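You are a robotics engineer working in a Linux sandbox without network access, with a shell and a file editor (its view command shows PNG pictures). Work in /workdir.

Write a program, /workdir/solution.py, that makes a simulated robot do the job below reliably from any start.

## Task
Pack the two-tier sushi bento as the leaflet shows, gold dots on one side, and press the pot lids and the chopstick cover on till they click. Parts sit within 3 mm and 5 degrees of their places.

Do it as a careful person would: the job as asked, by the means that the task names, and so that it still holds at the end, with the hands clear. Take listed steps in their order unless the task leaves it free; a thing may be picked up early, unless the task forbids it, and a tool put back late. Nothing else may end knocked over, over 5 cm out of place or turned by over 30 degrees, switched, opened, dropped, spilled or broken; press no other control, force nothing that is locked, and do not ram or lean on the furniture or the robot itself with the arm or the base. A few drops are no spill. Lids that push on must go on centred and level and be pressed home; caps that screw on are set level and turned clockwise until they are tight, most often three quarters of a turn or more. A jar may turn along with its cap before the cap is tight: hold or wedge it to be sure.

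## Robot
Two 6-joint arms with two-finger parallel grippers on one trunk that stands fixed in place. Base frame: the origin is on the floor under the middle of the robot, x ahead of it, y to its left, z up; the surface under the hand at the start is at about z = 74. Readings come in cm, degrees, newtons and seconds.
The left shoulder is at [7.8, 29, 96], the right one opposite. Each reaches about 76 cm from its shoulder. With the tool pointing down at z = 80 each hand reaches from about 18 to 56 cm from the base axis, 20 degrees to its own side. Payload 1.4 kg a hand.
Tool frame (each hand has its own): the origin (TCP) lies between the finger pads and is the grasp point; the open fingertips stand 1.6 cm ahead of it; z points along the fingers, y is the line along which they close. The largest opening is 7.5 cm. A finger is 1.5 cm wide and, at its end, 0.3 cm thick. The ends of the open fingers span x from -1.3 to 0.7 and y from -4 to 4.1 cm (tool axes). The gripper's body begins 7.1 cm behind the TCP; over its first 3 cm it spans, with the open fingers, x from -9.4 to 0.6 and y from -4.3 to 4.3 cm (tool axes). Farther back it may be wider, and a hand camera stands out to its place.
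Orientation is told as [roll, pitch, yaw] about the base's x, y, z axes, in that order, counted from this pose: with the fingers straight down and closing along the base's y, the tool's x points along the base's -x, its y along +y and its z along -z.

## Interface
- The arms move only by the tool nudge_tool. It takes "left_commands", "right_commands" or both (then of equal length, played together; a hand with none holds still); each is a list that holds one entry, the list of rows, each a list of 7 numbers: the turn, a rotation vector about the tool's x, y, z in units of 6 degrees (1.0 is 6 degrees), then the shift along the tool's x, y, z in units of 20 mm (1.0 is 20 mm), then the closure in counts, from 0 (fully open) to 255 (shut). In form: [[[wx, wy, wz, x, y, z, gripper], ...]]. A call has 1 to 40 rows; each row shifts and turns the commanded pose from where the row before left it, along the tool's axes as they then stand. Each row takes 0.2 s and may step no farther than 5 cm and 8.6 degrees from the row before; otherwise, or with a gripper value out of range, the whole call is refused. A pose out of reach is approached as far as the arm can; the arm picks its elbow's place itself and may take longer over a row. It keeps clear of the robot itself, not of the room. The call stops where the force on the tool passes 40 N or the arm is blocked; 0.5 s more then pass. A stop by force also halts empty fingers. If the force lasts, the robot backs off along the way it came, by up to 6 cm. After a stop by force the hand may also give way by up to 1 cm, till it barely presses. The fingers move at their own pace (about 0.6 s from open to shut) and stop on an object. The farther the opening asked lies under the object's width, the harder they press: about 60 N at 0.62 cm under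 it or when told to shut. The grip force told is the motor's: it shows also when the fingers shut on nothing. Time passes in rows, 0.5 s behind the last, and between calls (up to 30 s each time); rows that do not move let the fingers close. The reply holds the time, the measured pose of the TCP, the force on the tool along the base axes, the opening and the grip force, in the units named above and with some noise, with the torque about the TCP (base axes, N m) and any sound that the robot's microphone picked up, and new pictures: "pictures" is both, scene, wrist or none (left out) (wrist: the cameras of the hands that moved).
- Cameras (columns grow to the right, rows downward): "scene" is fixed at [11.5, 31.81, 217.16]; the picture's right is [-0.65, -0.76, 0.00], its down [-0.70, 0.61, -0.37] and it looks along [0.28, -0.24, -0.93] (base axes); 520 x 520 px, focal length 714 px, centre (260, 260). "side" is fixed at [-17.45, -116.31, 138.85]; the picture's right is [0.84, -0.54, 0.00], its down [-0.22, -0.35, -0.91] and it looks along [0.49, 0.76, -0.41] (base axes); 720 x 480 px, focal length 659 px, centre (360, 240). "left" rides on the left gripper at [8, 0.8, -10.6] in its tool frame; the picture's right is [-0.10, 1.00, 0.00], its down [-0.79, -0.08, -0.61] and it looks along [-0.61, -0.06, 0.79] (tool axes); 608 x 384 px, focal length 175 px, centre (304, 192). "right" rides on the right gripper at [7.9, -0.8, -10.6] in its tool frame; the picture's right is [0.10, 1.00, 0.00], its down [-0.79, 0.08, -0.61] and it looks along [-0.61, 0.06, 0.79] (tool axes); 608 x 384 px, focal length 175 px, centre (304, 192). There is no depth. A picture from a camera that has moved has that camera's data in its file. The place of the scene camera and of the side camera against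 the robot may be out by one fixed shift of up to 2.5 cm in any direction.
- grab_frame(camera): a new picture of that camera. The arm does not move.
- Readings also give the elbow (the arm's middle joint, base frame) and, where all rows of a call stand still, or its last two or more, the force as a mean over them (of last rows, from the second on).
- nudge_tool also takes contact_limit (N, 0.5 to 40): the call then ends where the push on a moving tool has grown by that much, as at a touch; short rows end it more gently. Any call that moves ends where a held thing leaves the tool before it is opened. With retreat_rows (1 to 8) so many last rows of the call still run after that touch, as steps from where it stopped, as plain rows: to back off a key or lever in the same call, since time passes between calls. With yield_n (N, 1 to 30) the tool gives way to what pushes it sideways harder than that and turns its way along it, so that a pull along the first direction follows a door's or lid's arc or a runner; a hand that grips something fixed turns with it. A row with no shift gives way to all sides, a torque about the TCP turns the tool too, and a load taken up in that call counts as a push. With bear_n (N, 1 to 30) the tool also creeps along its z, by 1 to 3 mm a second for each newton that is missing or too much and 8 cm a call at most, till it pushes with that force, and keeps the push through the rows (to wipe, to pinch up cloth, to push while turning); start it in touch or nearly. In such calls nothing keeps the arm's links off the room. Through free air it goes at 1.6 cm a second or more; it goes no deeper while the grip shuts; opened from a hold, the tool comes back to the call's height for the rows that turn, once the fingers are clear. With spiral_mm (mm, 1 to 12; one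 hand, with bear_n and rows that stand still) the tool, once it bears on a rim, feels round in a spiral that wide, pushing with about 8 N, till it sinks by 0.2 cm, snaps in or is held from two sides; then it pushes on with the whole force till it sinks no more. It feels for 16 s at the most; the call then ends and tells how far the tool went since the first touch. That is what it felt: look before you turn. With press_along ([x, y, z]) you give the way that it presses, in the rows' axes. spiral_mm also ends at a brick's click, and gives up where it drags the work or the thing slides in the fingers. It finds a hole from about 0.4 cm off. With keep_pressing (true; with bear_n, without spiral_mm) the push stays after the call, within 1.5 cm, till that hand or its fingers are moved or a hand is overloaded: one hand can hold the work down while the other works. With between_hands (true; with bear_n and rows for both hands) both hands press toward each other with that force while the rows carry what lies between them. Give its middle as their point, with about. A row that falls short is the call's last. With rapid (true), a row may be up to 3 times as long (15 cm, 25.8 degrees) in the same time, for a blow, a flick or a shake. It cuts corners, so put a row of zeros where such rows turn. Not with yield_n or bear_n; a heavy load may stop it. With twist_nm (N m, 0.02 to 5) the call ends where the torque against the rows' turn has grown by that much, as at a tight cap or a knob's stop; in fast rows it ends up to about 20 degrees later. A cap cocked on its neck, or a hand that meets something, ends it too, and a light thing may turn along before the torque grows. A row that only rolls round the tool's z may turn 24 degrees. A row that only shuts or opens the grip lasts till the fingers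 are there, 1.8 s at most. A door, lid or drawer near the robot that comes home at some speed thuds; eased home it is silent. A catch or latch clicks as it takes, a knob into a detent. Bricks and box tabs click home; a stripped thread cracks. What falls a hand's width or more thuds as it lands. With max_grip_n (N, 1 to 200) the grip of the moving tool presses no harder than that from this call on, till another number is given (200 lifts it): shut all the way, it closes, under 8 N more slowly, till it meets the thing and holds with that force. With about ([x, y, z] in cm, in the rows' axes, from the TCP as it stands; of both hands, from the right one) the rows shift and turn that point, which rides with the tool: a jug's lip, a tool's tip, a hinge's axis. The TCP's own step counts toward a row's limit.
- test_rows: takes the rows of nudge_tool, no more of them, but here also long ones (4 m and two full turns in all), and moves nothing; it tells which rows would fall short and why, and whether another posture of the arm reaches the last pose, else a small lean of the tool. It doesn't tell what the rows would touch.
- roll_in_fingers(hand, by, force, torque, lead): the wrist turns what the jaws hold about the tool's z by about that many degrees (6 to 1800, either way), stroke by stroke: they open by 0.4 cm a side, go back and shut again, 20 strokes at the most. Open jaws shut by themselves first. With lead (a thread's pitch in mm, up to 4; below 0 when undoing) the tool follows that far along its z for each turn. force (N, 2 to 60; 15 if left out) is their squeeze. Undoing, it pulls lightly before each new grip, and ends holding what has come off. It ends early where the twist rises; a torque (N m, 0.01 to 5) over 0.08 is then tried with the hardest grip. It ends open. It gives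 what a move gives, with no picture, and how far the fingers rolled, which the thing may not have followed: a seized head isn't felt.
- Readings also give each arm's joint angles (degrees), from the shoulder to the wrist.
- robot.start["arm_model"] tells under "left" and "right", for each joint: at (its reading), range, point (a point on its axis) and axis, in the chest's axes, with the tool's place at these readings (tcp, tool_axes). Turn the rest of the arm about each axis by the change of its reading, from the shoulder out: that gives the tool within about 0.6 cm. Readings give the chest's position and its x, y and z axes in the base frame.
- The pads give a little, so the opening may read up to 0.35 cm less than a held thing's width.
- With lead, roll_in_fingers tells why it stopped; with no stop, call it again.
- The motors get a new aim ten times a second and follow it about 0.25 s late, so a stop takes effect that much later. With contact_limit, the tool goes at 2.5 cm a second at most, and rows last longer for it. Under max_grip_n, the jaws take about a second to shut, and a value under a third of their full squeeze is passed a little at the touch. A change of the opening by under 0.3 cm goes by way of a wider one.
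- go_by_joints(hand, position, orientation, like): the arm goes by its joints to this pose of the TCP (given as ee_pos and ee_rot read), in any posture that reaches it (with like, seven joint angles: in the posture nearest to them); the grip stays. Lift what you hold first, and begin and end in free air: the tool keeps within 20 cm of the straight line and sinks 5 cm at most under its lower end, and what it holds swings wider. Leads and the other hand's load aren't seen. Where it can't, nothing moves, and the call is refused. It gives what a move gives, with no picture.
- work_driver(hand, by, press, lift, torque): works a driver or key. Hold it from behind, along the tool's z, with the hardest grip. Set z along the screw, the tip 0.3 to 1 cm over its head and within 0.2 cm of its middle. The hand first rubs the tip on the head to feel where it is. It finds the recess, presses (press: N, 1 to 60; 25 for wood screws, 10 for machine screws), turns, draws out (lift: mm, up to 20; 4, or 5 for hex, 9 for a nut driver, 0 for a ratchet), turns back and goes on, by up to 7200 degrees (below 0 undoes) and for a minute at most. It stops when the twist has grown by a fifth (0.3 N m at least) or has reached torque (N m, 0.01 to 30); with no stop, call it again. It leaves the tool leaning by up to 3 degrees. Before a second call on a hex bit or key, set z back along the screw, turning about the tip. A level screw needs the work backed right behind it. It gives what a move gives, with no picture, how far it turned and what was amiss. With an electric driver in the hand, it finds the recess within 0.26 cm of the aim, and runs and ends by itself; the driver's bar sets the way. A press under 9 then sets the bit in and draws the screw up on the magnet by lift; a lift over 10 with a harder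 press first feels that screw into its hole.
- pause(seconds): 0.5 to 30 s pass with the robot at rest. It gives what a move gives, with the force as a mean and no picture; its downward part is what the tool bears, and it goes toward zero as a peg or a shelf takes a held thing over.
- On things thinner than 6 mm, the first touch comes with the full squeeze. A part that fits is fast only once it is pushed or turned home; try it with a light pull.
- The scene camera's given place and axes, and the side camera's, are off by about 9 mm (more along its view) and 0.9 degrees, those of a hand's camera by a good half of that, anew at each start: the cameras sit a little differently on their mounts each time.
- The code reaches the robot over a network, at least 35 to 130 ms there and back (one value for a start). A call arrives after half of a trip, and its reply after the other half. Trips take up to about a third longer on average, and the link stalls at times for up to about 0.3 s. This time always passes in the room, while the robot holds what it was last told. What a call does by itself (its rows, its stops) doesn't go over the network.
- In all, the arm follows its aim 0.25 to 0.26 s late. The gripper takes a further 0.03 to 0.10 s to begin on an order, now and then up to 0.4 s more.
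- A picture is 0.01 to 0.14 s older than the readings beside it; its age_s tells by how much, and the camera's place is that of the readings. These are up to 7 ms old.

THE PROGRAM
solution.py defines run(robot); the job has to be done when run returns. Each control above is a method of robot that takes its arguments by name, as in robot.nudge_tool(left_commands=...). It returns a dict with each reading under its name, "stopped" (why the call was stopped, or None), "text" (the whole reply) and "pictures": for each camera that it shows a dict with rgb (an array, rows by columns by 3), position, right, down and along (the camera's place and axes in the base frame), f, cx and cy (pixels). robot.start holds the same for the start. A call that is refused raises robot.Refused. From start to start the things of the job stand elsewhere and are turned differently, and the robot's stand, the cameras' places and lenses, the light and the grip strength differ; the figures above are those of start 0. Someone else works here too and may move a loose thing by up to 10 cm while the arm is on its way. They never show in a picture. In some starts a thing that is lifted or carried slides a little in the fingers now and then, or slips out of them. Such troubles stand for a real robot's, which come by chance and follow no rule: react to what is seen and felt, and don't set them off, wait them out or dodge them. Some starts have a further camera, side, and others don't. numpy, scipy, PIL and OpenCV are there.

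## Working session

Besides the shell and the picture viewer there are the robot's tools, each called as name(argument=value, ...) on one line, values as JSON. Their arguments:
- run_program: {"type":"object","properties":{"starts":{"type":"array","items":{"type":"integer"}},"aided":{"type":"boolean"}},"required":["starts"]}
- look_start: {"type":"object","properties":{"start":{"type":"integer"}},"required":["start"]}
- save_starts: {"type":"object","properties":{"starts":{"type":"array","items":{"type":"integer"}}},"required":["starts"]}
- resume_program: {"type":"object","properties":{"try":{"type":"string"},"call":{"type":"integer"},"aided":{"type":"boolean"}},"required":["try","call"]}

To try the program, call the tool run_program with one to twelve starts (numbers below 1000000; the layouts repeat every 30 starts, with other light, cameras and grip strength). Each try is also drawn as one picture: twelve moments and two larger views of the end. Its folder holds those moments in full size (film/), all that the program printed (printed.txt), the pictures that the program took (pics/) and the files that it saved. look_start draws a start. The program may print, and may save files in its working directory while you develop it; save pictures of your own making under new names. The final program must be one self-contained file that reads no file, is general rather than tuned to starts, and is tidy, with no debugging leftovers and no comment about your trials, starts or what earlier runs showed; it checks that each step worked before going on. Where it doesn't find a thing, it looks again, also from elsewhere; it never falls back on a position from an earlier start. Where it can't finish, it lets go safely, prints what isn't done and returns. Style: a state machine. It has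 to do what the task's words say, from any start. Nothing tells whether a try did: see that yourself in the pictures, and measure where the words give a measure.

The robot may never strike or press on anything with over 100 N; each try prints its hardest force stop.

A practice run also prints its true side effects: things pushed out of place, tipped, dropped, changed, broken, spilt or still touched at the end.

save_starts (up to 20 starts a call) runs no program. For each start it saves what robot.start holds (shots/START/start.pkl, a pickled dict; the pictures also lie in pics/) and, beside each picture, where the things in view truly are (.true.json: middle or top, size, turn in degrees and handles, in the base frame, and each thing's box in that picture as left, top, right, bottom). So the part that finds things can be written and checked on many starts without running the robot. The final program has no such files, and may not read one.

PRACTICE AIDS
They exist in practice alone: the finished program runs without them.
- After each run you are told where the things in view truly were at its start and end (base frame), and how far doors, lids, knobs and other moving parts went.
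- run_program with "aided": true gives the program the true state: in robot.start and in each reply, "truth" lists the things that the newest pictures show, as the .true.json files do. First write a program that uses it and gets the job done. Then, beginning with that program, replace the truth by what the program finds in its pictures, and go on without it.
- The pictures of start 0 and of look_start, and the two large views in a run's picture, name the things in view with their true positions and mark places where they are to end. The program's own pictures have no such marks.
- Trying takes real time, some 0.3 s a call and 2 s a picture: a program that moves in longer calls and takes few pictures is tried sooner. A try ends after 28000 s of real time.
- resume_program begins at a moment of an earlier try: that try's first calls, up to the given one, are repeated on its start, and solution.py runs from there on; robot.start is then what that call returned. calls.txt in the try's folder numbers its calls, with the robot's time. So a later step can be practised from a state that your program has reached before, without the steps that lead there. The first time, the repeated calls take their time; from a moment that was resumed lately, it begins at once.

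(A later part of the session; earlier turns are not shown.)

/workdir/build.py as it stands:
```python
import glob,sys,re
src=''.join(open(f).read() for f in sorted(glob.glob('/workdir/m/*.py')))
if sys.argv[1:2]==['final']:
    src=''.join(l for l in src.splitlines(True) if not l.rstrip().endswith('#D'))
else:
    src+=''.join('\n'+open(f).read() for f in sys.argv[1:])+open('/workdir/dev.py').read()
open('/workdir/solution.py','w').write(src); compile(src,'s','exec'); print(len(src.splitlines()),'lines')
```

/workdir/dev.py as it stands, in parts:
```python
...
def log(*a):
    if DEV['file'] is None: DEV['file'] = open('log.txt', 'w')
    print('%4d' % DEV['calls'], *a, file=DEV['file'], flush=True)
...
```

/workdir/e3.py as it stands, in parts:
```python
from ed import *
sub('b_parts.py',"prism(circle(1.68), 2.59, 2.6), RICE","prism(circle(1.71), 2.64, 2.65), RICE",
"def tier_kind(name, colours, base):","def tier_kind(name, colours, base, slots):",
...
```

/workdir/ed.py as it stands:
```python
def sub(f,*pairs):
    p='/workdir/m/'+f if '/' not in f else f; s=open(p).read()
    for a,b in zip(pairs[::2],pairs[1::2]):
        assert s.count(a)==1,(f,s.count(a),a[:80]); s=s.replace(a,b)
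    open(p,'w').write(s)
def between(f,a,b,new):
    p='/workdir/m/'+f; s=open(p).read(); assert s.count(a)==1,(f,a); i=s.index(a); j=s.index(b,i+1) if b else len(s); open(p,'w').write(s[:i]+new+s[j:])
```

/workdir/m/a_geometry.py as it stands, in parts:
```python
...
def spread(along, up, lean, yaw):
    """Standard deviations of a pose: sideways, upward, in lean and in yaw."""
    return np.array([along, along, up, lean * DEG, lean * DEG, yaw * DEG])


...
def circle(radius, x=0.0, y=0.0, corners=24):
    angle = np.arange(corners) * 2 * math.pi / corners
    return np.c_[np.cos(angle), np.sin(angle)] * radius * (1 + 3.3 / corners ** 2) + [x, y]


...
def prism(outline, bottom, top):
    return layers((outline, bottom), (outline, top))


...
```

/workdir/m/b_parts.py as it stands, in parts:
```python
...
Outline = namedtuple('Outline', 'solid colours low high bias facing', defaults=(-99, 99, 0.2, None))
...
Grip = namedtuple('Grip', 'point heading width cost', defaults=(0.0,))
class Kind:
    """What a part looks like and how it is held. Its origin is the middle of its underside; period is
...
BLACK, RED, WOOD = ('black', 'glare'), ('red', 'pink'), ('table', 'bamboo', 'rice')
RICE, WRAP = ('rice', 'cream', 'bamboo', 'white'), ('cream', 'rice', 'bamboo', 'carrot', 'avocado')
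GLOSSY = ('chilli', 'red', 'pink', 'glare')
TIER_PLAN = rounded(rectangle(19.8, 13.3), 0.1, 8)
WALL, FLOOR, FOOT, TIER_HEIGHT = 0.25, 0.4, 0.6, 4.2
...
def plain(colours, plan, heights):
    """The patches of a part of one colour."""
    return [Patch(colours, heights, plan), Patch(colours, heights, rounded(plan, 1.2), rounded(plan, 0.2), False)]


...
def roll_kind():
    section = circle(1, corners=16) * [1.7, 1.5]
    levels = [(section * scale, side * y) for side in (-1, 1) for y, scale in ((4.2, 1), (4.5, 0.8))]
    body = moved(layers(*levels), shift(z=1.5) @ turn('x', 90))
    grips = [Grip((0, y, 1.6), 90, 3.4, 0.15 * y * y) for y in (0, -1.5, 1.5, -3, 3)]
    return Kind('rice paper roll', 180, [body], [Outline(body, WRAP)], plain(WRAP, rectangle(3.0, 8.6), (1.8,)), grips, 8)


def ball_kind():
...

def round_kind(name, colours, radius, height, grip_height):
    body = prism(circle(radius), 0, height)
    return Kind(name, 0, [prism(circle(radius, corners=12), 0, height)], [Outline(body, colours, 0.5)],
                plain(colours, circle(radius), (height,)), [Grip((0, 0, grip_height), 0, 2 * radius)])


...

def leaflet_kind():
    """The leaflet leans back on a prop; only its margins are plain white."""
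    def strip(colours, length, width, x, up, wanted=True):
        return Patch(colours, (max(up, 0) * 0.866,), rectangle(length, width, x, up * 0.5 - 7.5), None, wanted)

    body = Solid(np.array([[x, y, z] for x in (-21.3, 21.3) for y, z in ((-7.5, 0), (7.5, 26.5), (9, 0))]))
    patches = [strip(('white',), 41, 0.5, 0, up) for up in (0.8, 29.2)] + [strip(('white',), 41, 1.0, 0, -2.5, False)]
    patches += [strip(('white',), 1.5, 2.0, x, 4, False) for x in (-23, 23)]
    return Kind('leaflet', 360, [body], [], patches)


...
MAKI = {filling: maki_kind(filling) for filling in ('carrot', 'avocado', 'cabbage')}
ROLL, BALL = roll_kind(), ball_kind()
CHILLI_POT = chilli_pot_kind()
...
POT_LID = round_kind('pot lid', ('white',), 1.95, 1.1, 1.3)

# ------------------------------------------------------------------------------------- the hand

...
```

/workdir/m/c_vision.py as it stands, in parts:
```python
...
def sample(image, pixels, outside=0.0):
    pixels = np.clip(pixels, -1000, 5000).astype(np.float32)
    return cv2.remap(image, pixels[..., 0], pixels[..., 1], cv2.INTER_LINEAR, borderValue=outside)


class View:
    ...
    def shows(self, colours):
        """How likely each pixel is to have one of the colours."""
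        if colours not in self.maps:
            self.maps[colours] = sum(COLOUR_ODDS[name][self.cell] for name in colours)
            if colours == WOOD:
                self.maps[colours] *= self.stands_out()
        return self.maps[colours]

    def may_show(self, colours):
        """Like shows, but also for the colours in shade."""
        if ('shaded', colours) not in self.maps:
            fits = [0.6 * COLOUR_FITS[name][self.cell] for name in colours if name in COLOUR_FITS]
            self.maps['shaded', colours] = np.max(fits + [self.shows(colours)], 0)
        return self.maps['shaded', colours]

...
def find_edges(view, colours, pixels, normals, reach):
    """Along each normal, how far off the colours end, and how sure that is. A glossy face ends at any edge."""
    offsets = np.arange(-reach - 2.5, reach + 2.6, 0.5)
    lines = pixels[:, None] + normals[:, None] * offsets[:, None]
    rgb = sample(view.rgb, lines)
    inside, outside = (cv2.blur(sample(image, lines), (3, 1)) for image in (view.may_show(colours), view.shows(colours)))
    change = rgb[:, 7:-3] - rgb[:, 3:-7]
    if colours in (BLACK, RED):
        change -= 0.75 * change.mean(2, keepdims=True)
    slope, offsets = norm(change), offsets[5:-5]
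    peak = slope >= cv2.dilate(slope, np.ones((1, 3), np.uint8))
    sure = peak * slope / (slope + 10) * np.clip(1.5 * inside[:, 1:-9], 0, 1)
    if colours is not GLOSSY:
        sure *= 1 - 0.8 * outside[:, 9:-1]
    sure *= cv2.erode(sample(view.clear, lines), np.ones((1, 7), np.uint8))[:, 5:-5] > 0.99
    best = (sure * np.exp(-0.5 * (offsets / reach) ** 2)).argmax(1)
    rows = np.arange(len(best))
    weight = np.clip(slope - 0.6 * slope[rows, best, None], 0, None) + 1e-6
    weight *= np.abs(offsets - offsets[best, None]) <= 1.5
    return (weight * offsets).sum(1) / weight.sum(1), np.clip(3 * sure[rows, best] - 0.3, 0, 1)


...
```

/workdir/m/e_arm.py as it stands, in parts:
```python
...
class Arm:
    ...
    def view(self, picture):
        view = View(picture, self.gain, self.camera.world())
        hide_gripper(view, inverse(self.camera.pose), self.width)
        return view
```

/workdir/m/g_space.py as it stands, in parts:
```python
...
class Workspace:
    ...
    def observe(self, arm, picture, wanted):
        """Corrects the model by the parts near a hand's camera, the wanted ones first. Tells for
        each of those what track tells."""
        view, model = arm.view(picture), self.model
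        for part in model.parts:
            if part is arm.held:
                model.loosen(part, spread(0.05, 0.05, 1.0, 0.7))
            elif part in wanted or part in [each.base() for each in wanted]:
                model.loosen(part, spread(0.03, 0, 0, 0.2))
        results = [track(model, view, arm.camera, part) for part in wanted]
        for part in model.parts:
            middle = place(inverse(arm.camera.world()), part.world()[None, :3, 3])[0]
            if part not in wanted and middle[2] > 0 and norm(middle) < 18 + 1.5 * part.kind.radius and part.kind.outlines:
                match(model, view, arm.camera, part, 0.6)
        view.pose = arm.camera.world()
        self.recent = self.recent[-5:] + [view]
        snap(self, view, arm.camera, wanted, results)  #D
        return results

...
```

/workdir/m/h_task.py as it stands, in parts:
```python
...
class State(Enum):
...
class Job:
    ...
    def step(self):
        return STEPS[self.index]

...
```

View /workdir/v/a.png

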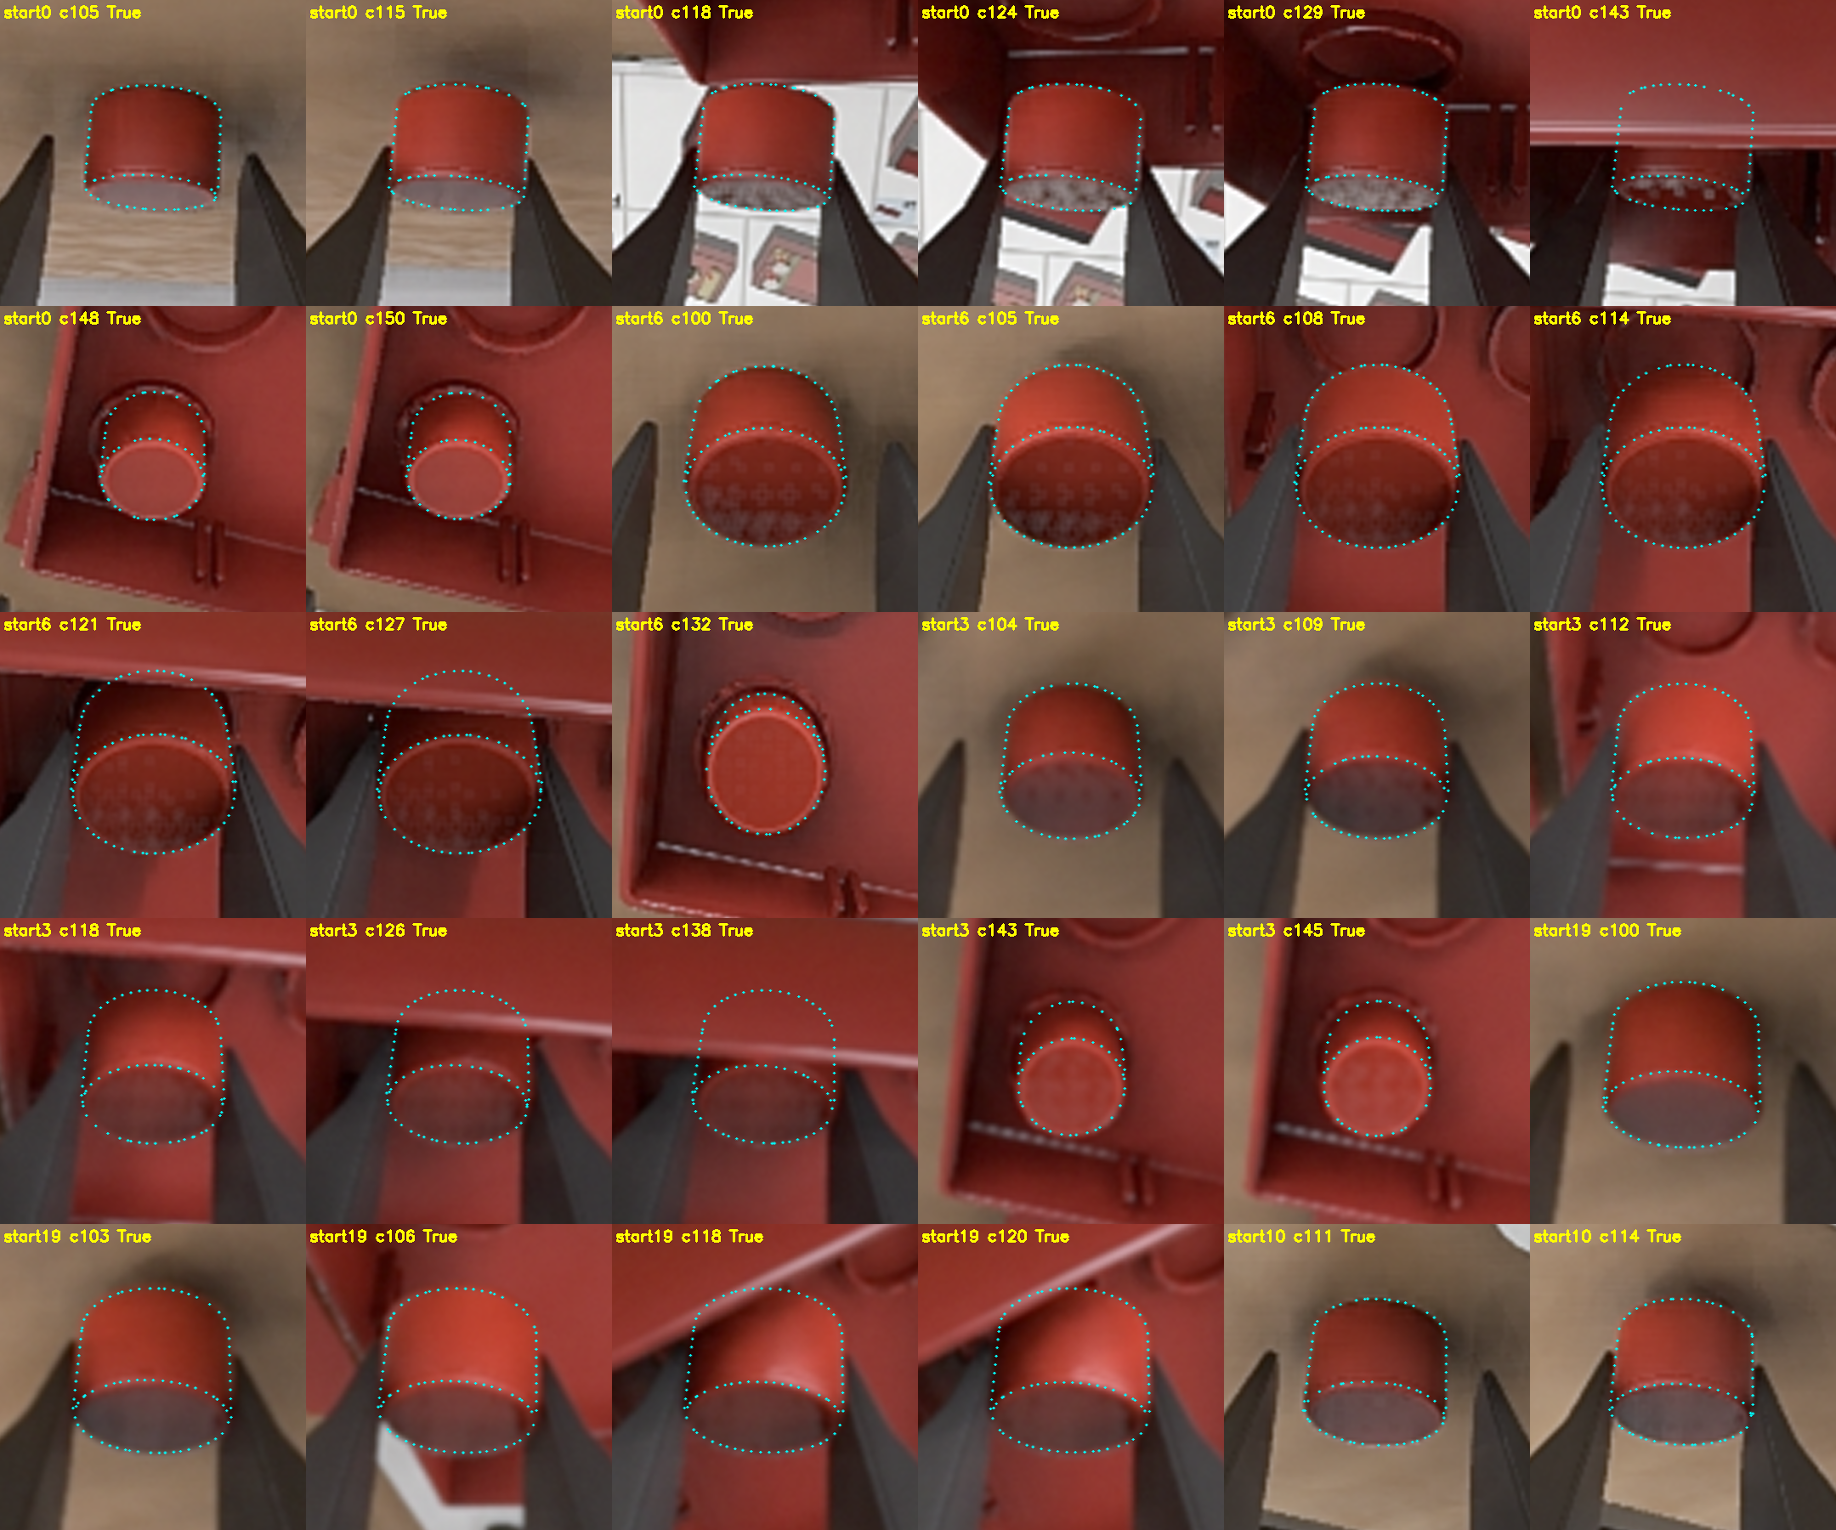

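```bash
cd /workdir && cat > e1.py <<'EOF'
from ed import *
sub('m/c_vision.py', """ A glossy face ends at any edge.""", """ With no colours, any edge will do.""",
"""    inside, outside = (cv2.blur(sample(image, lines), (3, 1)) for image in (view.may_show(colours), view.shows(colours)))
""", "",
"""    sure = peak * slope / (slope + 10) * np.clip(1.5 * inside[:, 1:-9], 0, 1)
    if colours is not GLOSSY:
        sure *= 1 - 0.8 * outside[:, 9:-1]
""", """    sure = peak * slope / (slope + 10)
    if colours:
        inside, outside = (cv2.blur(sample(image, lines), (3, 1)) for image in (view.may_show(colours), view.shows(colours)))
        sure *= np.clip(1.5 * inside[:, 1:-9], 0, 1) * (1 - 0.8 * outside[:, 9:-1])
""")
sub('m/b_parts.py', """GLOSSY = ('chilli', 'red', 'pink', 'glare')
""", "")
between('b_parts.py', 'def round_kind', 'def leaflet_kind', '''def pot_kind(name, side, top):
    """The sauce is glossy, so that its colour is sure only from above."""
    plan = circle(1.68)
    outlines = [Outline(prism(plan, 0, 2.2), side, high=2.1), Outline(prism(circle(1.64), 2.18, 2.19), (), bias=0.4)]
    return Kind(name, 0, [prism(circle(1.68, corners=12), 0, 2.2)], outlines, plain(top, plan, (2.2,)),
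                [Grip((0, 0, 1.9), 0, 3.36)])


def pot_lid_kind():
    plan = circle(1.95)
    return Kind('pot lid', 0, [prism(circle(1.95, corners=12), 0, 1.1)], [Outline(prism(plan, 0, 1.1), ('white',), 0.5)],
                plain(('white',), plan, (1.1,)), [Grip((0, 0, 1.3), 0, 3.9)])


''')
between('b_parts.py', 'ROLL, BALL = ', '# ------------------------------------------------------------------------------------- the hand', '''ROLL, BALL, POT_LID = roll_kind(), ball_kind(), pot_lid_kind()
CHILLI_POT = pot_kind('chilli pot', ('chilli',), RED + ('chilli',))
PEANUT_POT = pot_kind('peanut pot', ('gold',), ('gold',))


''')
sub('m/g_space.py', "spread(0.05, 0.05, 1.0, 0.7)", "spread(0.05, 0.05, 0.6, 0.6)")
EOF
python3 e1.py; grep -H "real time" runs/01[56]*/log.txt; for r in runs/016_start*; do ls $r/pics | grep -c png; done; grep "STATE" runs/016_start0/log.txt | head -30; cat runs/016_start0/calls.txt | sed -n 1,12p | cut -c1-150; tail -2 runs/016_start0/calls.txt | cut -c1-150
```

```text
runs/015_start10/log.txt: 636 real time 634.8711545467377 cpu 55.431781931
runs/015_start19/log.txt: 739 real time 710.3120687007904 cpu 54.815422719
runs/015_start3/log.txt: 532 real time 543.0526113510132 cpu 43.909038202
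runs/016_start0/log.txt: 192 real time 713.3249704837799 cpu 25.858768562
runs/016_start10/log.txt: 336 real time 801.6472160816193 cpu 35.349733637
runs/016_start19/log.txt: 447 real time 978.2900133132935 cpu 45.780827482
runs/016_start3/log.txt: 168 real time 672.3733837604523 cpu 24.04253044
runs/016_start5/log.txt: 290 real time 738.2816457748413 cpu 28.4557909
runs/016_start6/log.txt: 217 real time 699.3328564167023 cpu 25.293718223
60
91
127
51
67
58
   0 STATE SURVEY 20 None real 0
  40 STATE CHOOSE 20 None real 318
  40 STATE LOCATE 20 red tier real 318
  42 STATE PLAN 20 red tier real 338
  42 STATE APPROACH 20 red tier real 339
  56 STATE GRASP 20 red tier real 409
  60 STATE CARRY 20 red tier real 433
  62 STATE SET_DOWN 20 red tier real 451
  86 STATE RELEASE 20 red tier real 527
  89 STATE CHECK 20 red tier real 535
  91 STATE CHOOSE 20 red tier real 545
  91 STATE LOCATE 20 chilli pot real 545
  93 STATE PLAN 20 chilli pot real 553
  93 STATE APPROACH 20 chilli pot real 553
 104 STATE GRASP 20 chilli pot real 567
 115 STATE CARRY 20 chilli pot real 580
 117 STATE SET_DOWN 20 chilli pot real 588
 143 STATE RELEASE 20 chilli pot real 620
 146 STATE CHECK 20 chilli pot real 623
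 148 STATE CHOOSE 20 chilli pot real 626
 148 STATE LOCATE 20 chilli pot real 626
 150 STATE RECOVER 20 chilli pot real 628
 153 STATE CHOOSE 20 chilli pot real 634
 153 STATE SEARCH 20 chilli pot real 634
 154 STATE CHOOSE 20 chilli pot real 634
 154 STATE LOCATE 20 chilli pot real 634
 169 STATE RECOVER 20 chilli pot real 656
 172 STATE CHOOSE 20 chilli pot real 664
 172 STATE SEARCH 20 chilli pot real 664
 173 STATE CHOOSE 20 chilli pot real 664
1 5.9 s nudge_tool
2 10.6 s nudge_tool
3 10.7 s grab_frame
4 16.4 s nudge_tool
5 23.8 s nudge_tool
6 24.6 s nudge_tool
7 27.7 s nudge_tool
8 28.5 s nudge_tool
9 31.8 s nudge_tool
10 32.6 s nudge_tool
11 36.4 s nudge_tool
12 37.2 s nudge_tool
191 434.5 s nudge_tool
192 440.7 s nudge_tool
```

```bash
cd /workdir && cat > x_skip.py <<'EOF'


def hook(job, state):
    if state.name == 'CHOOSE' and not any(job.placed):
        for i in range(8): job.placed[i] = True
    if state.name == 'FINISH' and not all(job.placed) and not any(a.held for a in job.space.arms) and not job.step.kind.large:
        log('SKIP', job.step.kind.name); job.placed[job.index] = job.part or True
        return State.CHOOSE
    return state
EOF
python3 build.py x_skip.py
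```

```text
1971 lines
```

run_program(starts=[3,10,19,0,5,6], aided=true)

```text
start 3: the program ran to its end; ended at 978 s after 488 calls; force stops 0; side effects: bento upper on the floor; bento divider2 on the floor; bento pot0 on the floor; bento pot1 on the floor; bento potlid1 on the floor; bento ball is still touched; picture: runs/017_start3/film.png
truly, at the start (base frame, cm): black bento tier middle [49.1, -21.3, 76.1], turned -95.0 degrees; red bento tier middle [56.7, -47.8, 76.4], turned -83.0 degrees; bento divider middle [30.4, 17.7, 75.9], turned -87.0 degrees; bento divider middle [33.5, 17.9, 75.9], turned -87.0 degrees; bento divider middle [36.7, 18.1, 75.9], turned -87.0 degrees; carrot maki middle [59.3, -2.1, 75.9], turned -13.0 degrees; carrot maki middle [44.2, 21.1, 75.6], turned 0.0 degrees; avocado maki middle [30.8, -7.4, 75.3], turned -135.0 degrees; avocado maki middle [29.9, 5.7, 75.3], turned 92.0 degrees; cabbage maki middle [53.2, -3.4, 75.9], turned -134.0 degrees; cabbage maki middle [56.2, 27.8, 75.3], turned -78.0 degrees; rice paper roll middle [43.4, -0.6, 75.5], turned 177.0 degrees; rice ball middle [46.6, 11.5, 75.9], turned 179.0 degrees; peanut sauce pot middle [31.7, -59.0, 75.1], turned 1.0 degrees; chilli sauce pot middle [44.5, -62.9, 75.1], turned 96.0 degrees; bento lid middle [38.8, -44.4, 75.2], turned -83.0 degrees
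truly, at the end (base frame, cm): black bento tier middle [45.2, -36.6, 76.1], turned -120.0 degrees; red bento tier middle [-23.8, -31.4, 2.4], turned -76.0 degrees; bento divider middle [30.2, 17.7, 75.9], turned -87.0 degrees; bento divider middle [33.4, 17.9, 75.9], turned -87.0 degrees; bento divider middle [5.2, -53.2, 0.1], turned -160.0 degrees; carrot maki middle [59.3, -2.1, 75.9], turned -13.0 degrees; carrot maki middle [44.2, 21.1, 75.6], turned 0.0 degrees; avocado maki middle [30.8, -7.4, 75.3], turned -135.0 degrees; avocado maki middle [29.9, 5.7, 75.3], turned 92.0 degrees; cabbage maki middle [53.2, -3.4, 75.9], turned -134.0 degrees; cabbage maki middle [56.2, 27.8, 75.3], turned -78.0 degrees; rice paper roll middle [43.4, -0.6, 75.5], turned 177.0 degrees; rice ball middle [49.4, -21.2, 87.8], turned -169.0 degrees; peanut sauce pot middle [-211.5, -23.3, 1.7], turned -6.0 degrees; chilli sauce pot middle [-124.0, -122.3, 1.8], turned 84.0 degrees; bento lid middle [34.0, -55.6, 75.2], turned -92.0 degrees
Not done: rice ball ['the red tier is not where it was', 'the red tier is not to be found', 'the red tier is not to be found']

start 10: the program ran to its end; ended at 1183 s after 752 calls; force stops 0; side effects: bento ball is still touched; picture: runs/017_start10/film.png
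truly, at the start (base frame, cm): black bento tier middle [42.5, -25.0, 76.1], turned -90.0 degrees; red bento tier middle [53.8, -49.0, 76.4], turned -79.0 degrees; bento divider middle [24.5, 15.1, 75.9], turned -97.0 degrees; bento divider middle [27.6, 14.7, 75.9], turned -97.0 degrees; bento divider middle [30.8, 14.3, 75.9], turned -97.0 degrees; carrot maki middle [62.0, 13.3, 75.3], turned 131.0 degrees; carrot maki middle [61.7, 0.8, 75.3], turned -146.0 degrees; avocado maki middle [52.2, -2.3, 75.9], turned -148.0 degrees; avocado maki middle [40.5, 22.4, 75.3], turned -71.0 degrees; cabbage maki middle [36.1, -11.5, 75.3], turned -87.0 degrees; cabbage maki middle [40.0, 0.2, 75.6], turned 16.0 degrees; rice paper roll middle [44.6, 9.1, 76.1], turned 111.0 degrees; rice ball middle [26.6, -2.4, 75.7], turned -84.0 degrees; peanut sauce pot middle [30.5, -63.5, 75.1], turned -22.0 degrees; chilli sauce pot middle [39.0, -75.1, 75.1], turned -25.0 degrees; bento lid middle [33.7, -46.4, 75.2], turned 0.0 degrees
truly, at the end (base frame, cm): black bento tier middle [38.5, -38.6, 76.1], turned -114.0 degrees; red bento tier middle [38.6, -38.5, 80.0], turned -114.0 degrees; bento divider middle [24.3, 15.1, 75.9], turned -97.0 degrees; bento divider middle [27.5, 14.7, 75.9], turned -98.0 degrees; bento divider middle [38.5, -39.4, 79.0], turned 113.0 degrees; carrot maki middle [62.0, 13.3, 75.3], turned 131.0 degrees; carrot maki middle [61.7, 0.8, 75.3], turned -146.0 degrees; avocado maki middle [52.2, -2.3, 75.9], turned -148.0 degrees; avocado maki middle [40.5, 22.4, 75.3], turned -71.0 degrees; cabbage maki middle [36.1, -11.5, 75.3], turned -87.0 degrees; cabbage maki middle [40.0, 0.2, 75.6], turned 16.0 degrees; rice paper roll middle [40.9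, -32.8, 80.1], turned 65.0 degrees; rice ball middle [38.0, -37.6, 84.7], turned -115.0 degrees; peanut sauce pot middle [33.3, -43.4, 79.7], turned 94.0 degrees; chilli sauce pot middle [37.6, -46.3, 80.6], turned 133.0 degrees; bento lid middle [29.2, -52.8, 75.2], turned -24.0 degrees
Not done: rice ball ['the right hand is held back', 'the right hand is held back', 'the right hand is held back']

start 19: the program ran to its end; ended at 691 s after 391 calls; force stops 0; side effects: bento potlid1 on the floor; bento lid on the floor; picture: runs/017_start19/film.png
truly, at the start (base frame, cm): black bento tier middle [37.2, -24.0, 76.1], turned -90.0 degrees; red bento tier middle [48.6, -50.8, 76.4], turned -107.0 degrees; bento divider middle [21.9, 13.9, 75.9], turned -74.0 degrees; bento divider middle [25.0, 14.7, 75.9], turned -74.0 degrees; bento divider middle [28.1, 15.6, 75.9], turned -74.0 degrees; carrot maki middle [61.7, 10.6, 75.3], turned -128.0 degrees; carrot maki middle [44.0, 11.8, 75.9], turned -100.0 degrees; avocado maki middle [26.5, -4.6, 75.8], turned -96.0 degrees; avocado maki middle [36.5, 21.9, 75.3], turned -66.0 degrees; cabbage maki middle [44.4, 21.7, 75.3], turned 149.0 degrees; cabbage maki middle [60.8, 0.2, 75.3], turned 147.0 degrees; rice paper roll middle [38.0, -8.7, 76.1], turned -71.0 degrees; rice ball middle [35.1, 6.2, 75.7], turned 109.0 degrees; peanut sauce pot middle [22.5, -72.4, 75.1], turned -172.0 degrees; chilli sauce pot middle [46.4, -69.2, 75.1], turned 29.0 degrees; bento lid middle [29.5, -49.0, 75.2], turned -90.0 degrees
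truly, at the end (base frame, cm): black bento tier middle [18.9, -49.5, 76.1], turned -165.0 degrees; red bento tier middle [18.9, -49.5, 80.0], turned -165.0 degrees; bento divider middle [21.8, 13.8, 75.9], turned -74.0 degrees; bento divider middle [15.9, -50.3, 80.1], turned 105.0 degrees; bento divider middle [28.0, 15.5, 75.9], turned -74.0 degrees; carrot maki middle [61.7, 10.6, 75.3], turned -128.0 degrees; carrot maki middle [44.0, 11.8, 75.9], turned -100.0 degrees; avocado maki middle [26.5, -4.6, 75.8], turned -96.0 degrees; avocado maki middle [36.5, 21.9, 75.3], turned -66.0 degrees; cabbage maki middle [44.4, 21.7, 75.3], turned 149.0 degrees; cabbage maki middle [60.8, 0.2, 75.3], turned 147.0 degrees; rice paper roll middle [38.0, -8.7, 76.1], turned -71.0 degrees; rice ball middle [35.1, 6.2, 75.7], turned 109.0 degrees; peanut sauce pot middle [12.1, -48.4, 79.7], turned -113.0 degrees; chilli sauce pot middle [13.5, -53.8, 79.7], turned 75.0 degrees; bento lid middle [8.0, -73.9, 1.3], turned -146.0 degrees

start 0: the program ran to its end; ended at 533 s after 305 calls; force stops 0; side effects: bento divider2 is still touched; picture: runs/017_start0/film.png
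truly, at the start (base frame, cm): black bento tier middle [50.7, -9.5, 76.1], turned -85.0 degrees; red bento tier middle [61.1, -32.9, 76.4], turned -90.0 degrees; bento divider middle [39.4, 24.3, 75.9], turned -81.0 degrees; bento divider middle [42.6, 24.8, 75.9], turned -81.0 degrees; bento divider middle [45.7, 25.3, 75.9], turned -81.0 degrees; carrot maki middle [36.9, 11.5, 75.7], turned 100.0 degrees; carrot maki middle [57.5, 40.9, 75.3], turned 12.0 degrees; avocado maki middle [68.9, 4.6, 75.8], turned -159.0 degrees; avocado maki middle [56.5, 11.7, 75.9], turned 31.0 degrees; cabbage maki middle [60.4, 5.1, 75.9], turned 78.0 degrees; cabbage maki middle [43.2, 40.2, 75.3], turned 171.0 degrees; rice paper roll middle [65.9, 12.6, 76.1], turned -65.0 degrees; rice ball middle [46.1, 9.1, 75.7], turned 106.0 degrees; peanut sauce pot middle [34.2, -35.3, 75.1], turned 86.0 degrees; chilli sauce pot middle [65.1, -51.9, 75.1], turned -126.0 degrees; bento lid middle [44.7, -31.7, 75.2], turned -90.0 degrees
truly, at the end (base frame, cm): black bento tier middle [50.5, -9.5, 76.1], turned -85.0 degrees; red bento tier middle [49.9, -9.3, 80.6], turned -84.0 degrees; bento divider middle [38.7, 24.8, 75.9], turned -87.0 degrees; bento divider middle [41.9, 25.0, 75.9], turned -87.0 degrees; bento divider middle [50.8, -12.7, 84.6], turned 8.0 degrees; carrot maki middle [36.9, 11.5, 75.7], turned 100.0 degrees; carrot maki middle [57.5, 40.9, 75.3], turned 12.0 degrees; avocado maki middle [68.9, 4.6, 75.8], turned -159.0 degrees; avocado maki middle [56.5, 11.7, 75.9], turned 31.0 degrees; cabbage maki middle [60.4, 5.1, 75.9], turned 78.0 degrees; cabbage maki middle [43.2, 40.2, 75.3], turned 171.0 degrees; rice paper roll middle [65.9, 12.6, 76.1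], turned -65.0 degrees; rice ball middle [46.1, 9.1, 75.7], turned 106.0 degrees; peanut sauce pot middle [34.2, -35.3, 75.1], turned 86.0 degrees; chilli sauce pot middle [65.1, -51.9, 75.1], turned -126.0 degrees; bento lid middle [44.7, -31.7, 75.2], turned -90.0 degrees
Not done: divider ['the left hand is held back', 'the divider has not come along', 'the red tier is not where it was']

start 5: the program ran to its end; ended at 1632 s after 1219 calls; force stops 1, the hardest at 40 N; side effects: bento lid is still touched; picture: runs/017_start5/film.png
truly, at the start (base frame, cm): black bento tier middle [42.8, -25.1, 76.1], turned -91.0 degrees; red bento tier middle [51.9, -48.6, 76.4], turned -97.0 degrees; bento divider middle [26.6, 12.3, 75.9], turned -108.0 degrees; bento divider middle [29.6, 11.3, 75.9], turned -108.0 degrees; bento divider middle [32.7, 10.3, 75.9], turned -108.0 degrees; carrot maki middle [24.4, -12.2, 75.3], turned 117.0 degrees; carrot maki middle [42.7, 8.2, 75.9], turned 100.0 degrees; avocado maki middle [58.4, -10.3, 75.3], turned -57.0 degrees; avocado maki middle [54.4, 6.7, 75.9], turned -175.0 degrees; cabbage maki middle [63.6, 4.7, 75.3], turned 71.0 degrees; cabbage maki middle [48.9, 22.7, 75.3], turned 172.0 degrees; rice paper roll middle [50.1, -7.8, 76.1], turned -95.0 degrees; rice ball middle [34.5, -1.5, 75.8], turned -139.0 degrees; peanut sauce pot middle [67.4, -56.7, 75.1], turned 61.0 degrees; chilli sauce pot middle [53.1, -68.1, 75.1], turned 42.0 degrees; bento lid middle [31.7, -52.6, 75.2], turned -103.0 degrees
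truly, at the end (base frame, cm): black bento tier middle [40.9, -35.8, 76.1], turned -115.0 degrees; red bento tier middle [40.8, -35.7, 80.0], turned -114.0 degrees; bento divider middle [26.6, 12.3, 75.9], turned -108.0 degrees; bento divider middle [29.6, 11.3, 75.9], turned -108.0 degrees; bento divider middle [39.6, -38.6, 80.1], turned 156.0 degrees; carrot maki middle [24.4, -12.2, 75.3], turned 117.0 degrees; carrot maki middle [42.7, 8.2, 75.9], turned 100.0 degrees; avocado maki middle [58.4, -10.3, 75.3], turned -57.0 degrees; avocado maki middle [54.4, 6.7, 75.9], turned -175.0 degrees; cabbage maki middle [63.6, 4.7, 75.3], turned 71.0 degrees; cabbage maki middle [48.9, 22.7, 75.3], turned 172.0 degrees; rice paper roll middle [43.3, -30.0, 80.1], turned -114.0 degrees; rice ball middle [41.0, -35.1, 79.9], turned -114.0 degrees; peanut sauce pot middle [67.4, -56.7, 75.1], turned 61.0 degrees; chilli sauce pot middle [40.7, -42.7, 79.7], turned -30.0 degrees; bento lid middle [40.1, -36.6, 84.2], turned 65.0 degrees
Not done: lid ['the right hand is held back', 'the right hand is held back', 'the right hand is held back']

start 6: the program ran to its end; ended at 530 s after 351 calls; force stops 0; side effects: bento divider2 is still touched; picture: runs/017_start6/film.png
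truly, at the start (base frame, cm): black bento tier middle [42.5, -15.1, 76.1], turned -84.0 degrees; red bento tier middle [55.8, -51.9, 76.4], turned 107.0 degrees; bento divider middle [28.6, 18.6, 75.9], turned -85.0 degrees; bento divider middle [31.7, 18.9, 75.9], turned -85.0 degrees; bento divider middle [34.9, 19.1, 75.9], turned -85.0 degrees; carrot maki middle [21.7, 2.8, 75.3], turned -60.0 degrees; carrot maki middle [34.7, 1.4, 75.8], turned 101.0 degrees; avocado maki middle [61.9, 24.9, 75.3], turned -35.0 degrees; avocado maki middle [28.9, 34.1, 75.3], turned -46.0 degrees; cabbage maki middle [48.8, 24.6, 75.9], turned -90.0 degrees; cabbage maki middle [71.4, 15.3, 75.3], turned 105.0 degrees; rice paper roll middle [57.6, 0.3, 75.9], turned -137.0 degrees; rice ball middle [49.1, 33.6, 75.3], turned -150.0 degrees; peanut sauce pot middle [22.5, -35.9, 75.1], turned 14.0 degrees; chilli sauce pot middle [26.4, -55.7, 75.1], turned 62.0 degrees; bento lid middle [33.7, -41.5, 75.2], turned -89.0 degrees
truly, at the end (base frame, cm): black bento tier middle [42.4, -15.1, 76.1], turned -84.0 degrees; red bento tier middle [42.3, -15.1, 80.0], turned -84.0 degrees; bento divider middle [28.4, 18.6, 75.9], turned -85.0 degrees; bento divider middle [31.6, 18.8, 75.9], turned -85.0 degrees; bento divider middle [41.5, -18.1, 83.8], turned -169.0 degrees; carrot maki middle [21.7, 2.8, 75.3], turned -60.0 degrees; carrot maki middle [34.7, 1.4, 75.8], turned 101.0 degrees; avocado maki middle [61.9, 24.9, 75.3], turned -35.0 degrees; avocado maki middle [28.9, 34.1, 75.3], turned -46.0 degrees; cabbage maki middle [48.8, 24.6, 75.9], turned -90.0 degrees; cabbage maki middle [71.4, 15.3, 75.3], turned 105.0 degrees; rice paper roll middle [57.6, 0.3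, 75.9], turned -137.0 degrees; rice ball middle [49.1, 33.6, 75.3], turned -150.0 degrees; peanut sauce pot middle [22.5, -35.9, 75.1], turned 14.0 degrees; chilli sauce pot middle [26.4, -55.7, 75.1], turned 62.0 degrees; bento lid middle [33.7, -41.5, 75.2], turned -89.0 degrees
Not done: divider ['the right hand is held back', 'the right hand is held back', 'the right hand is held back']
```

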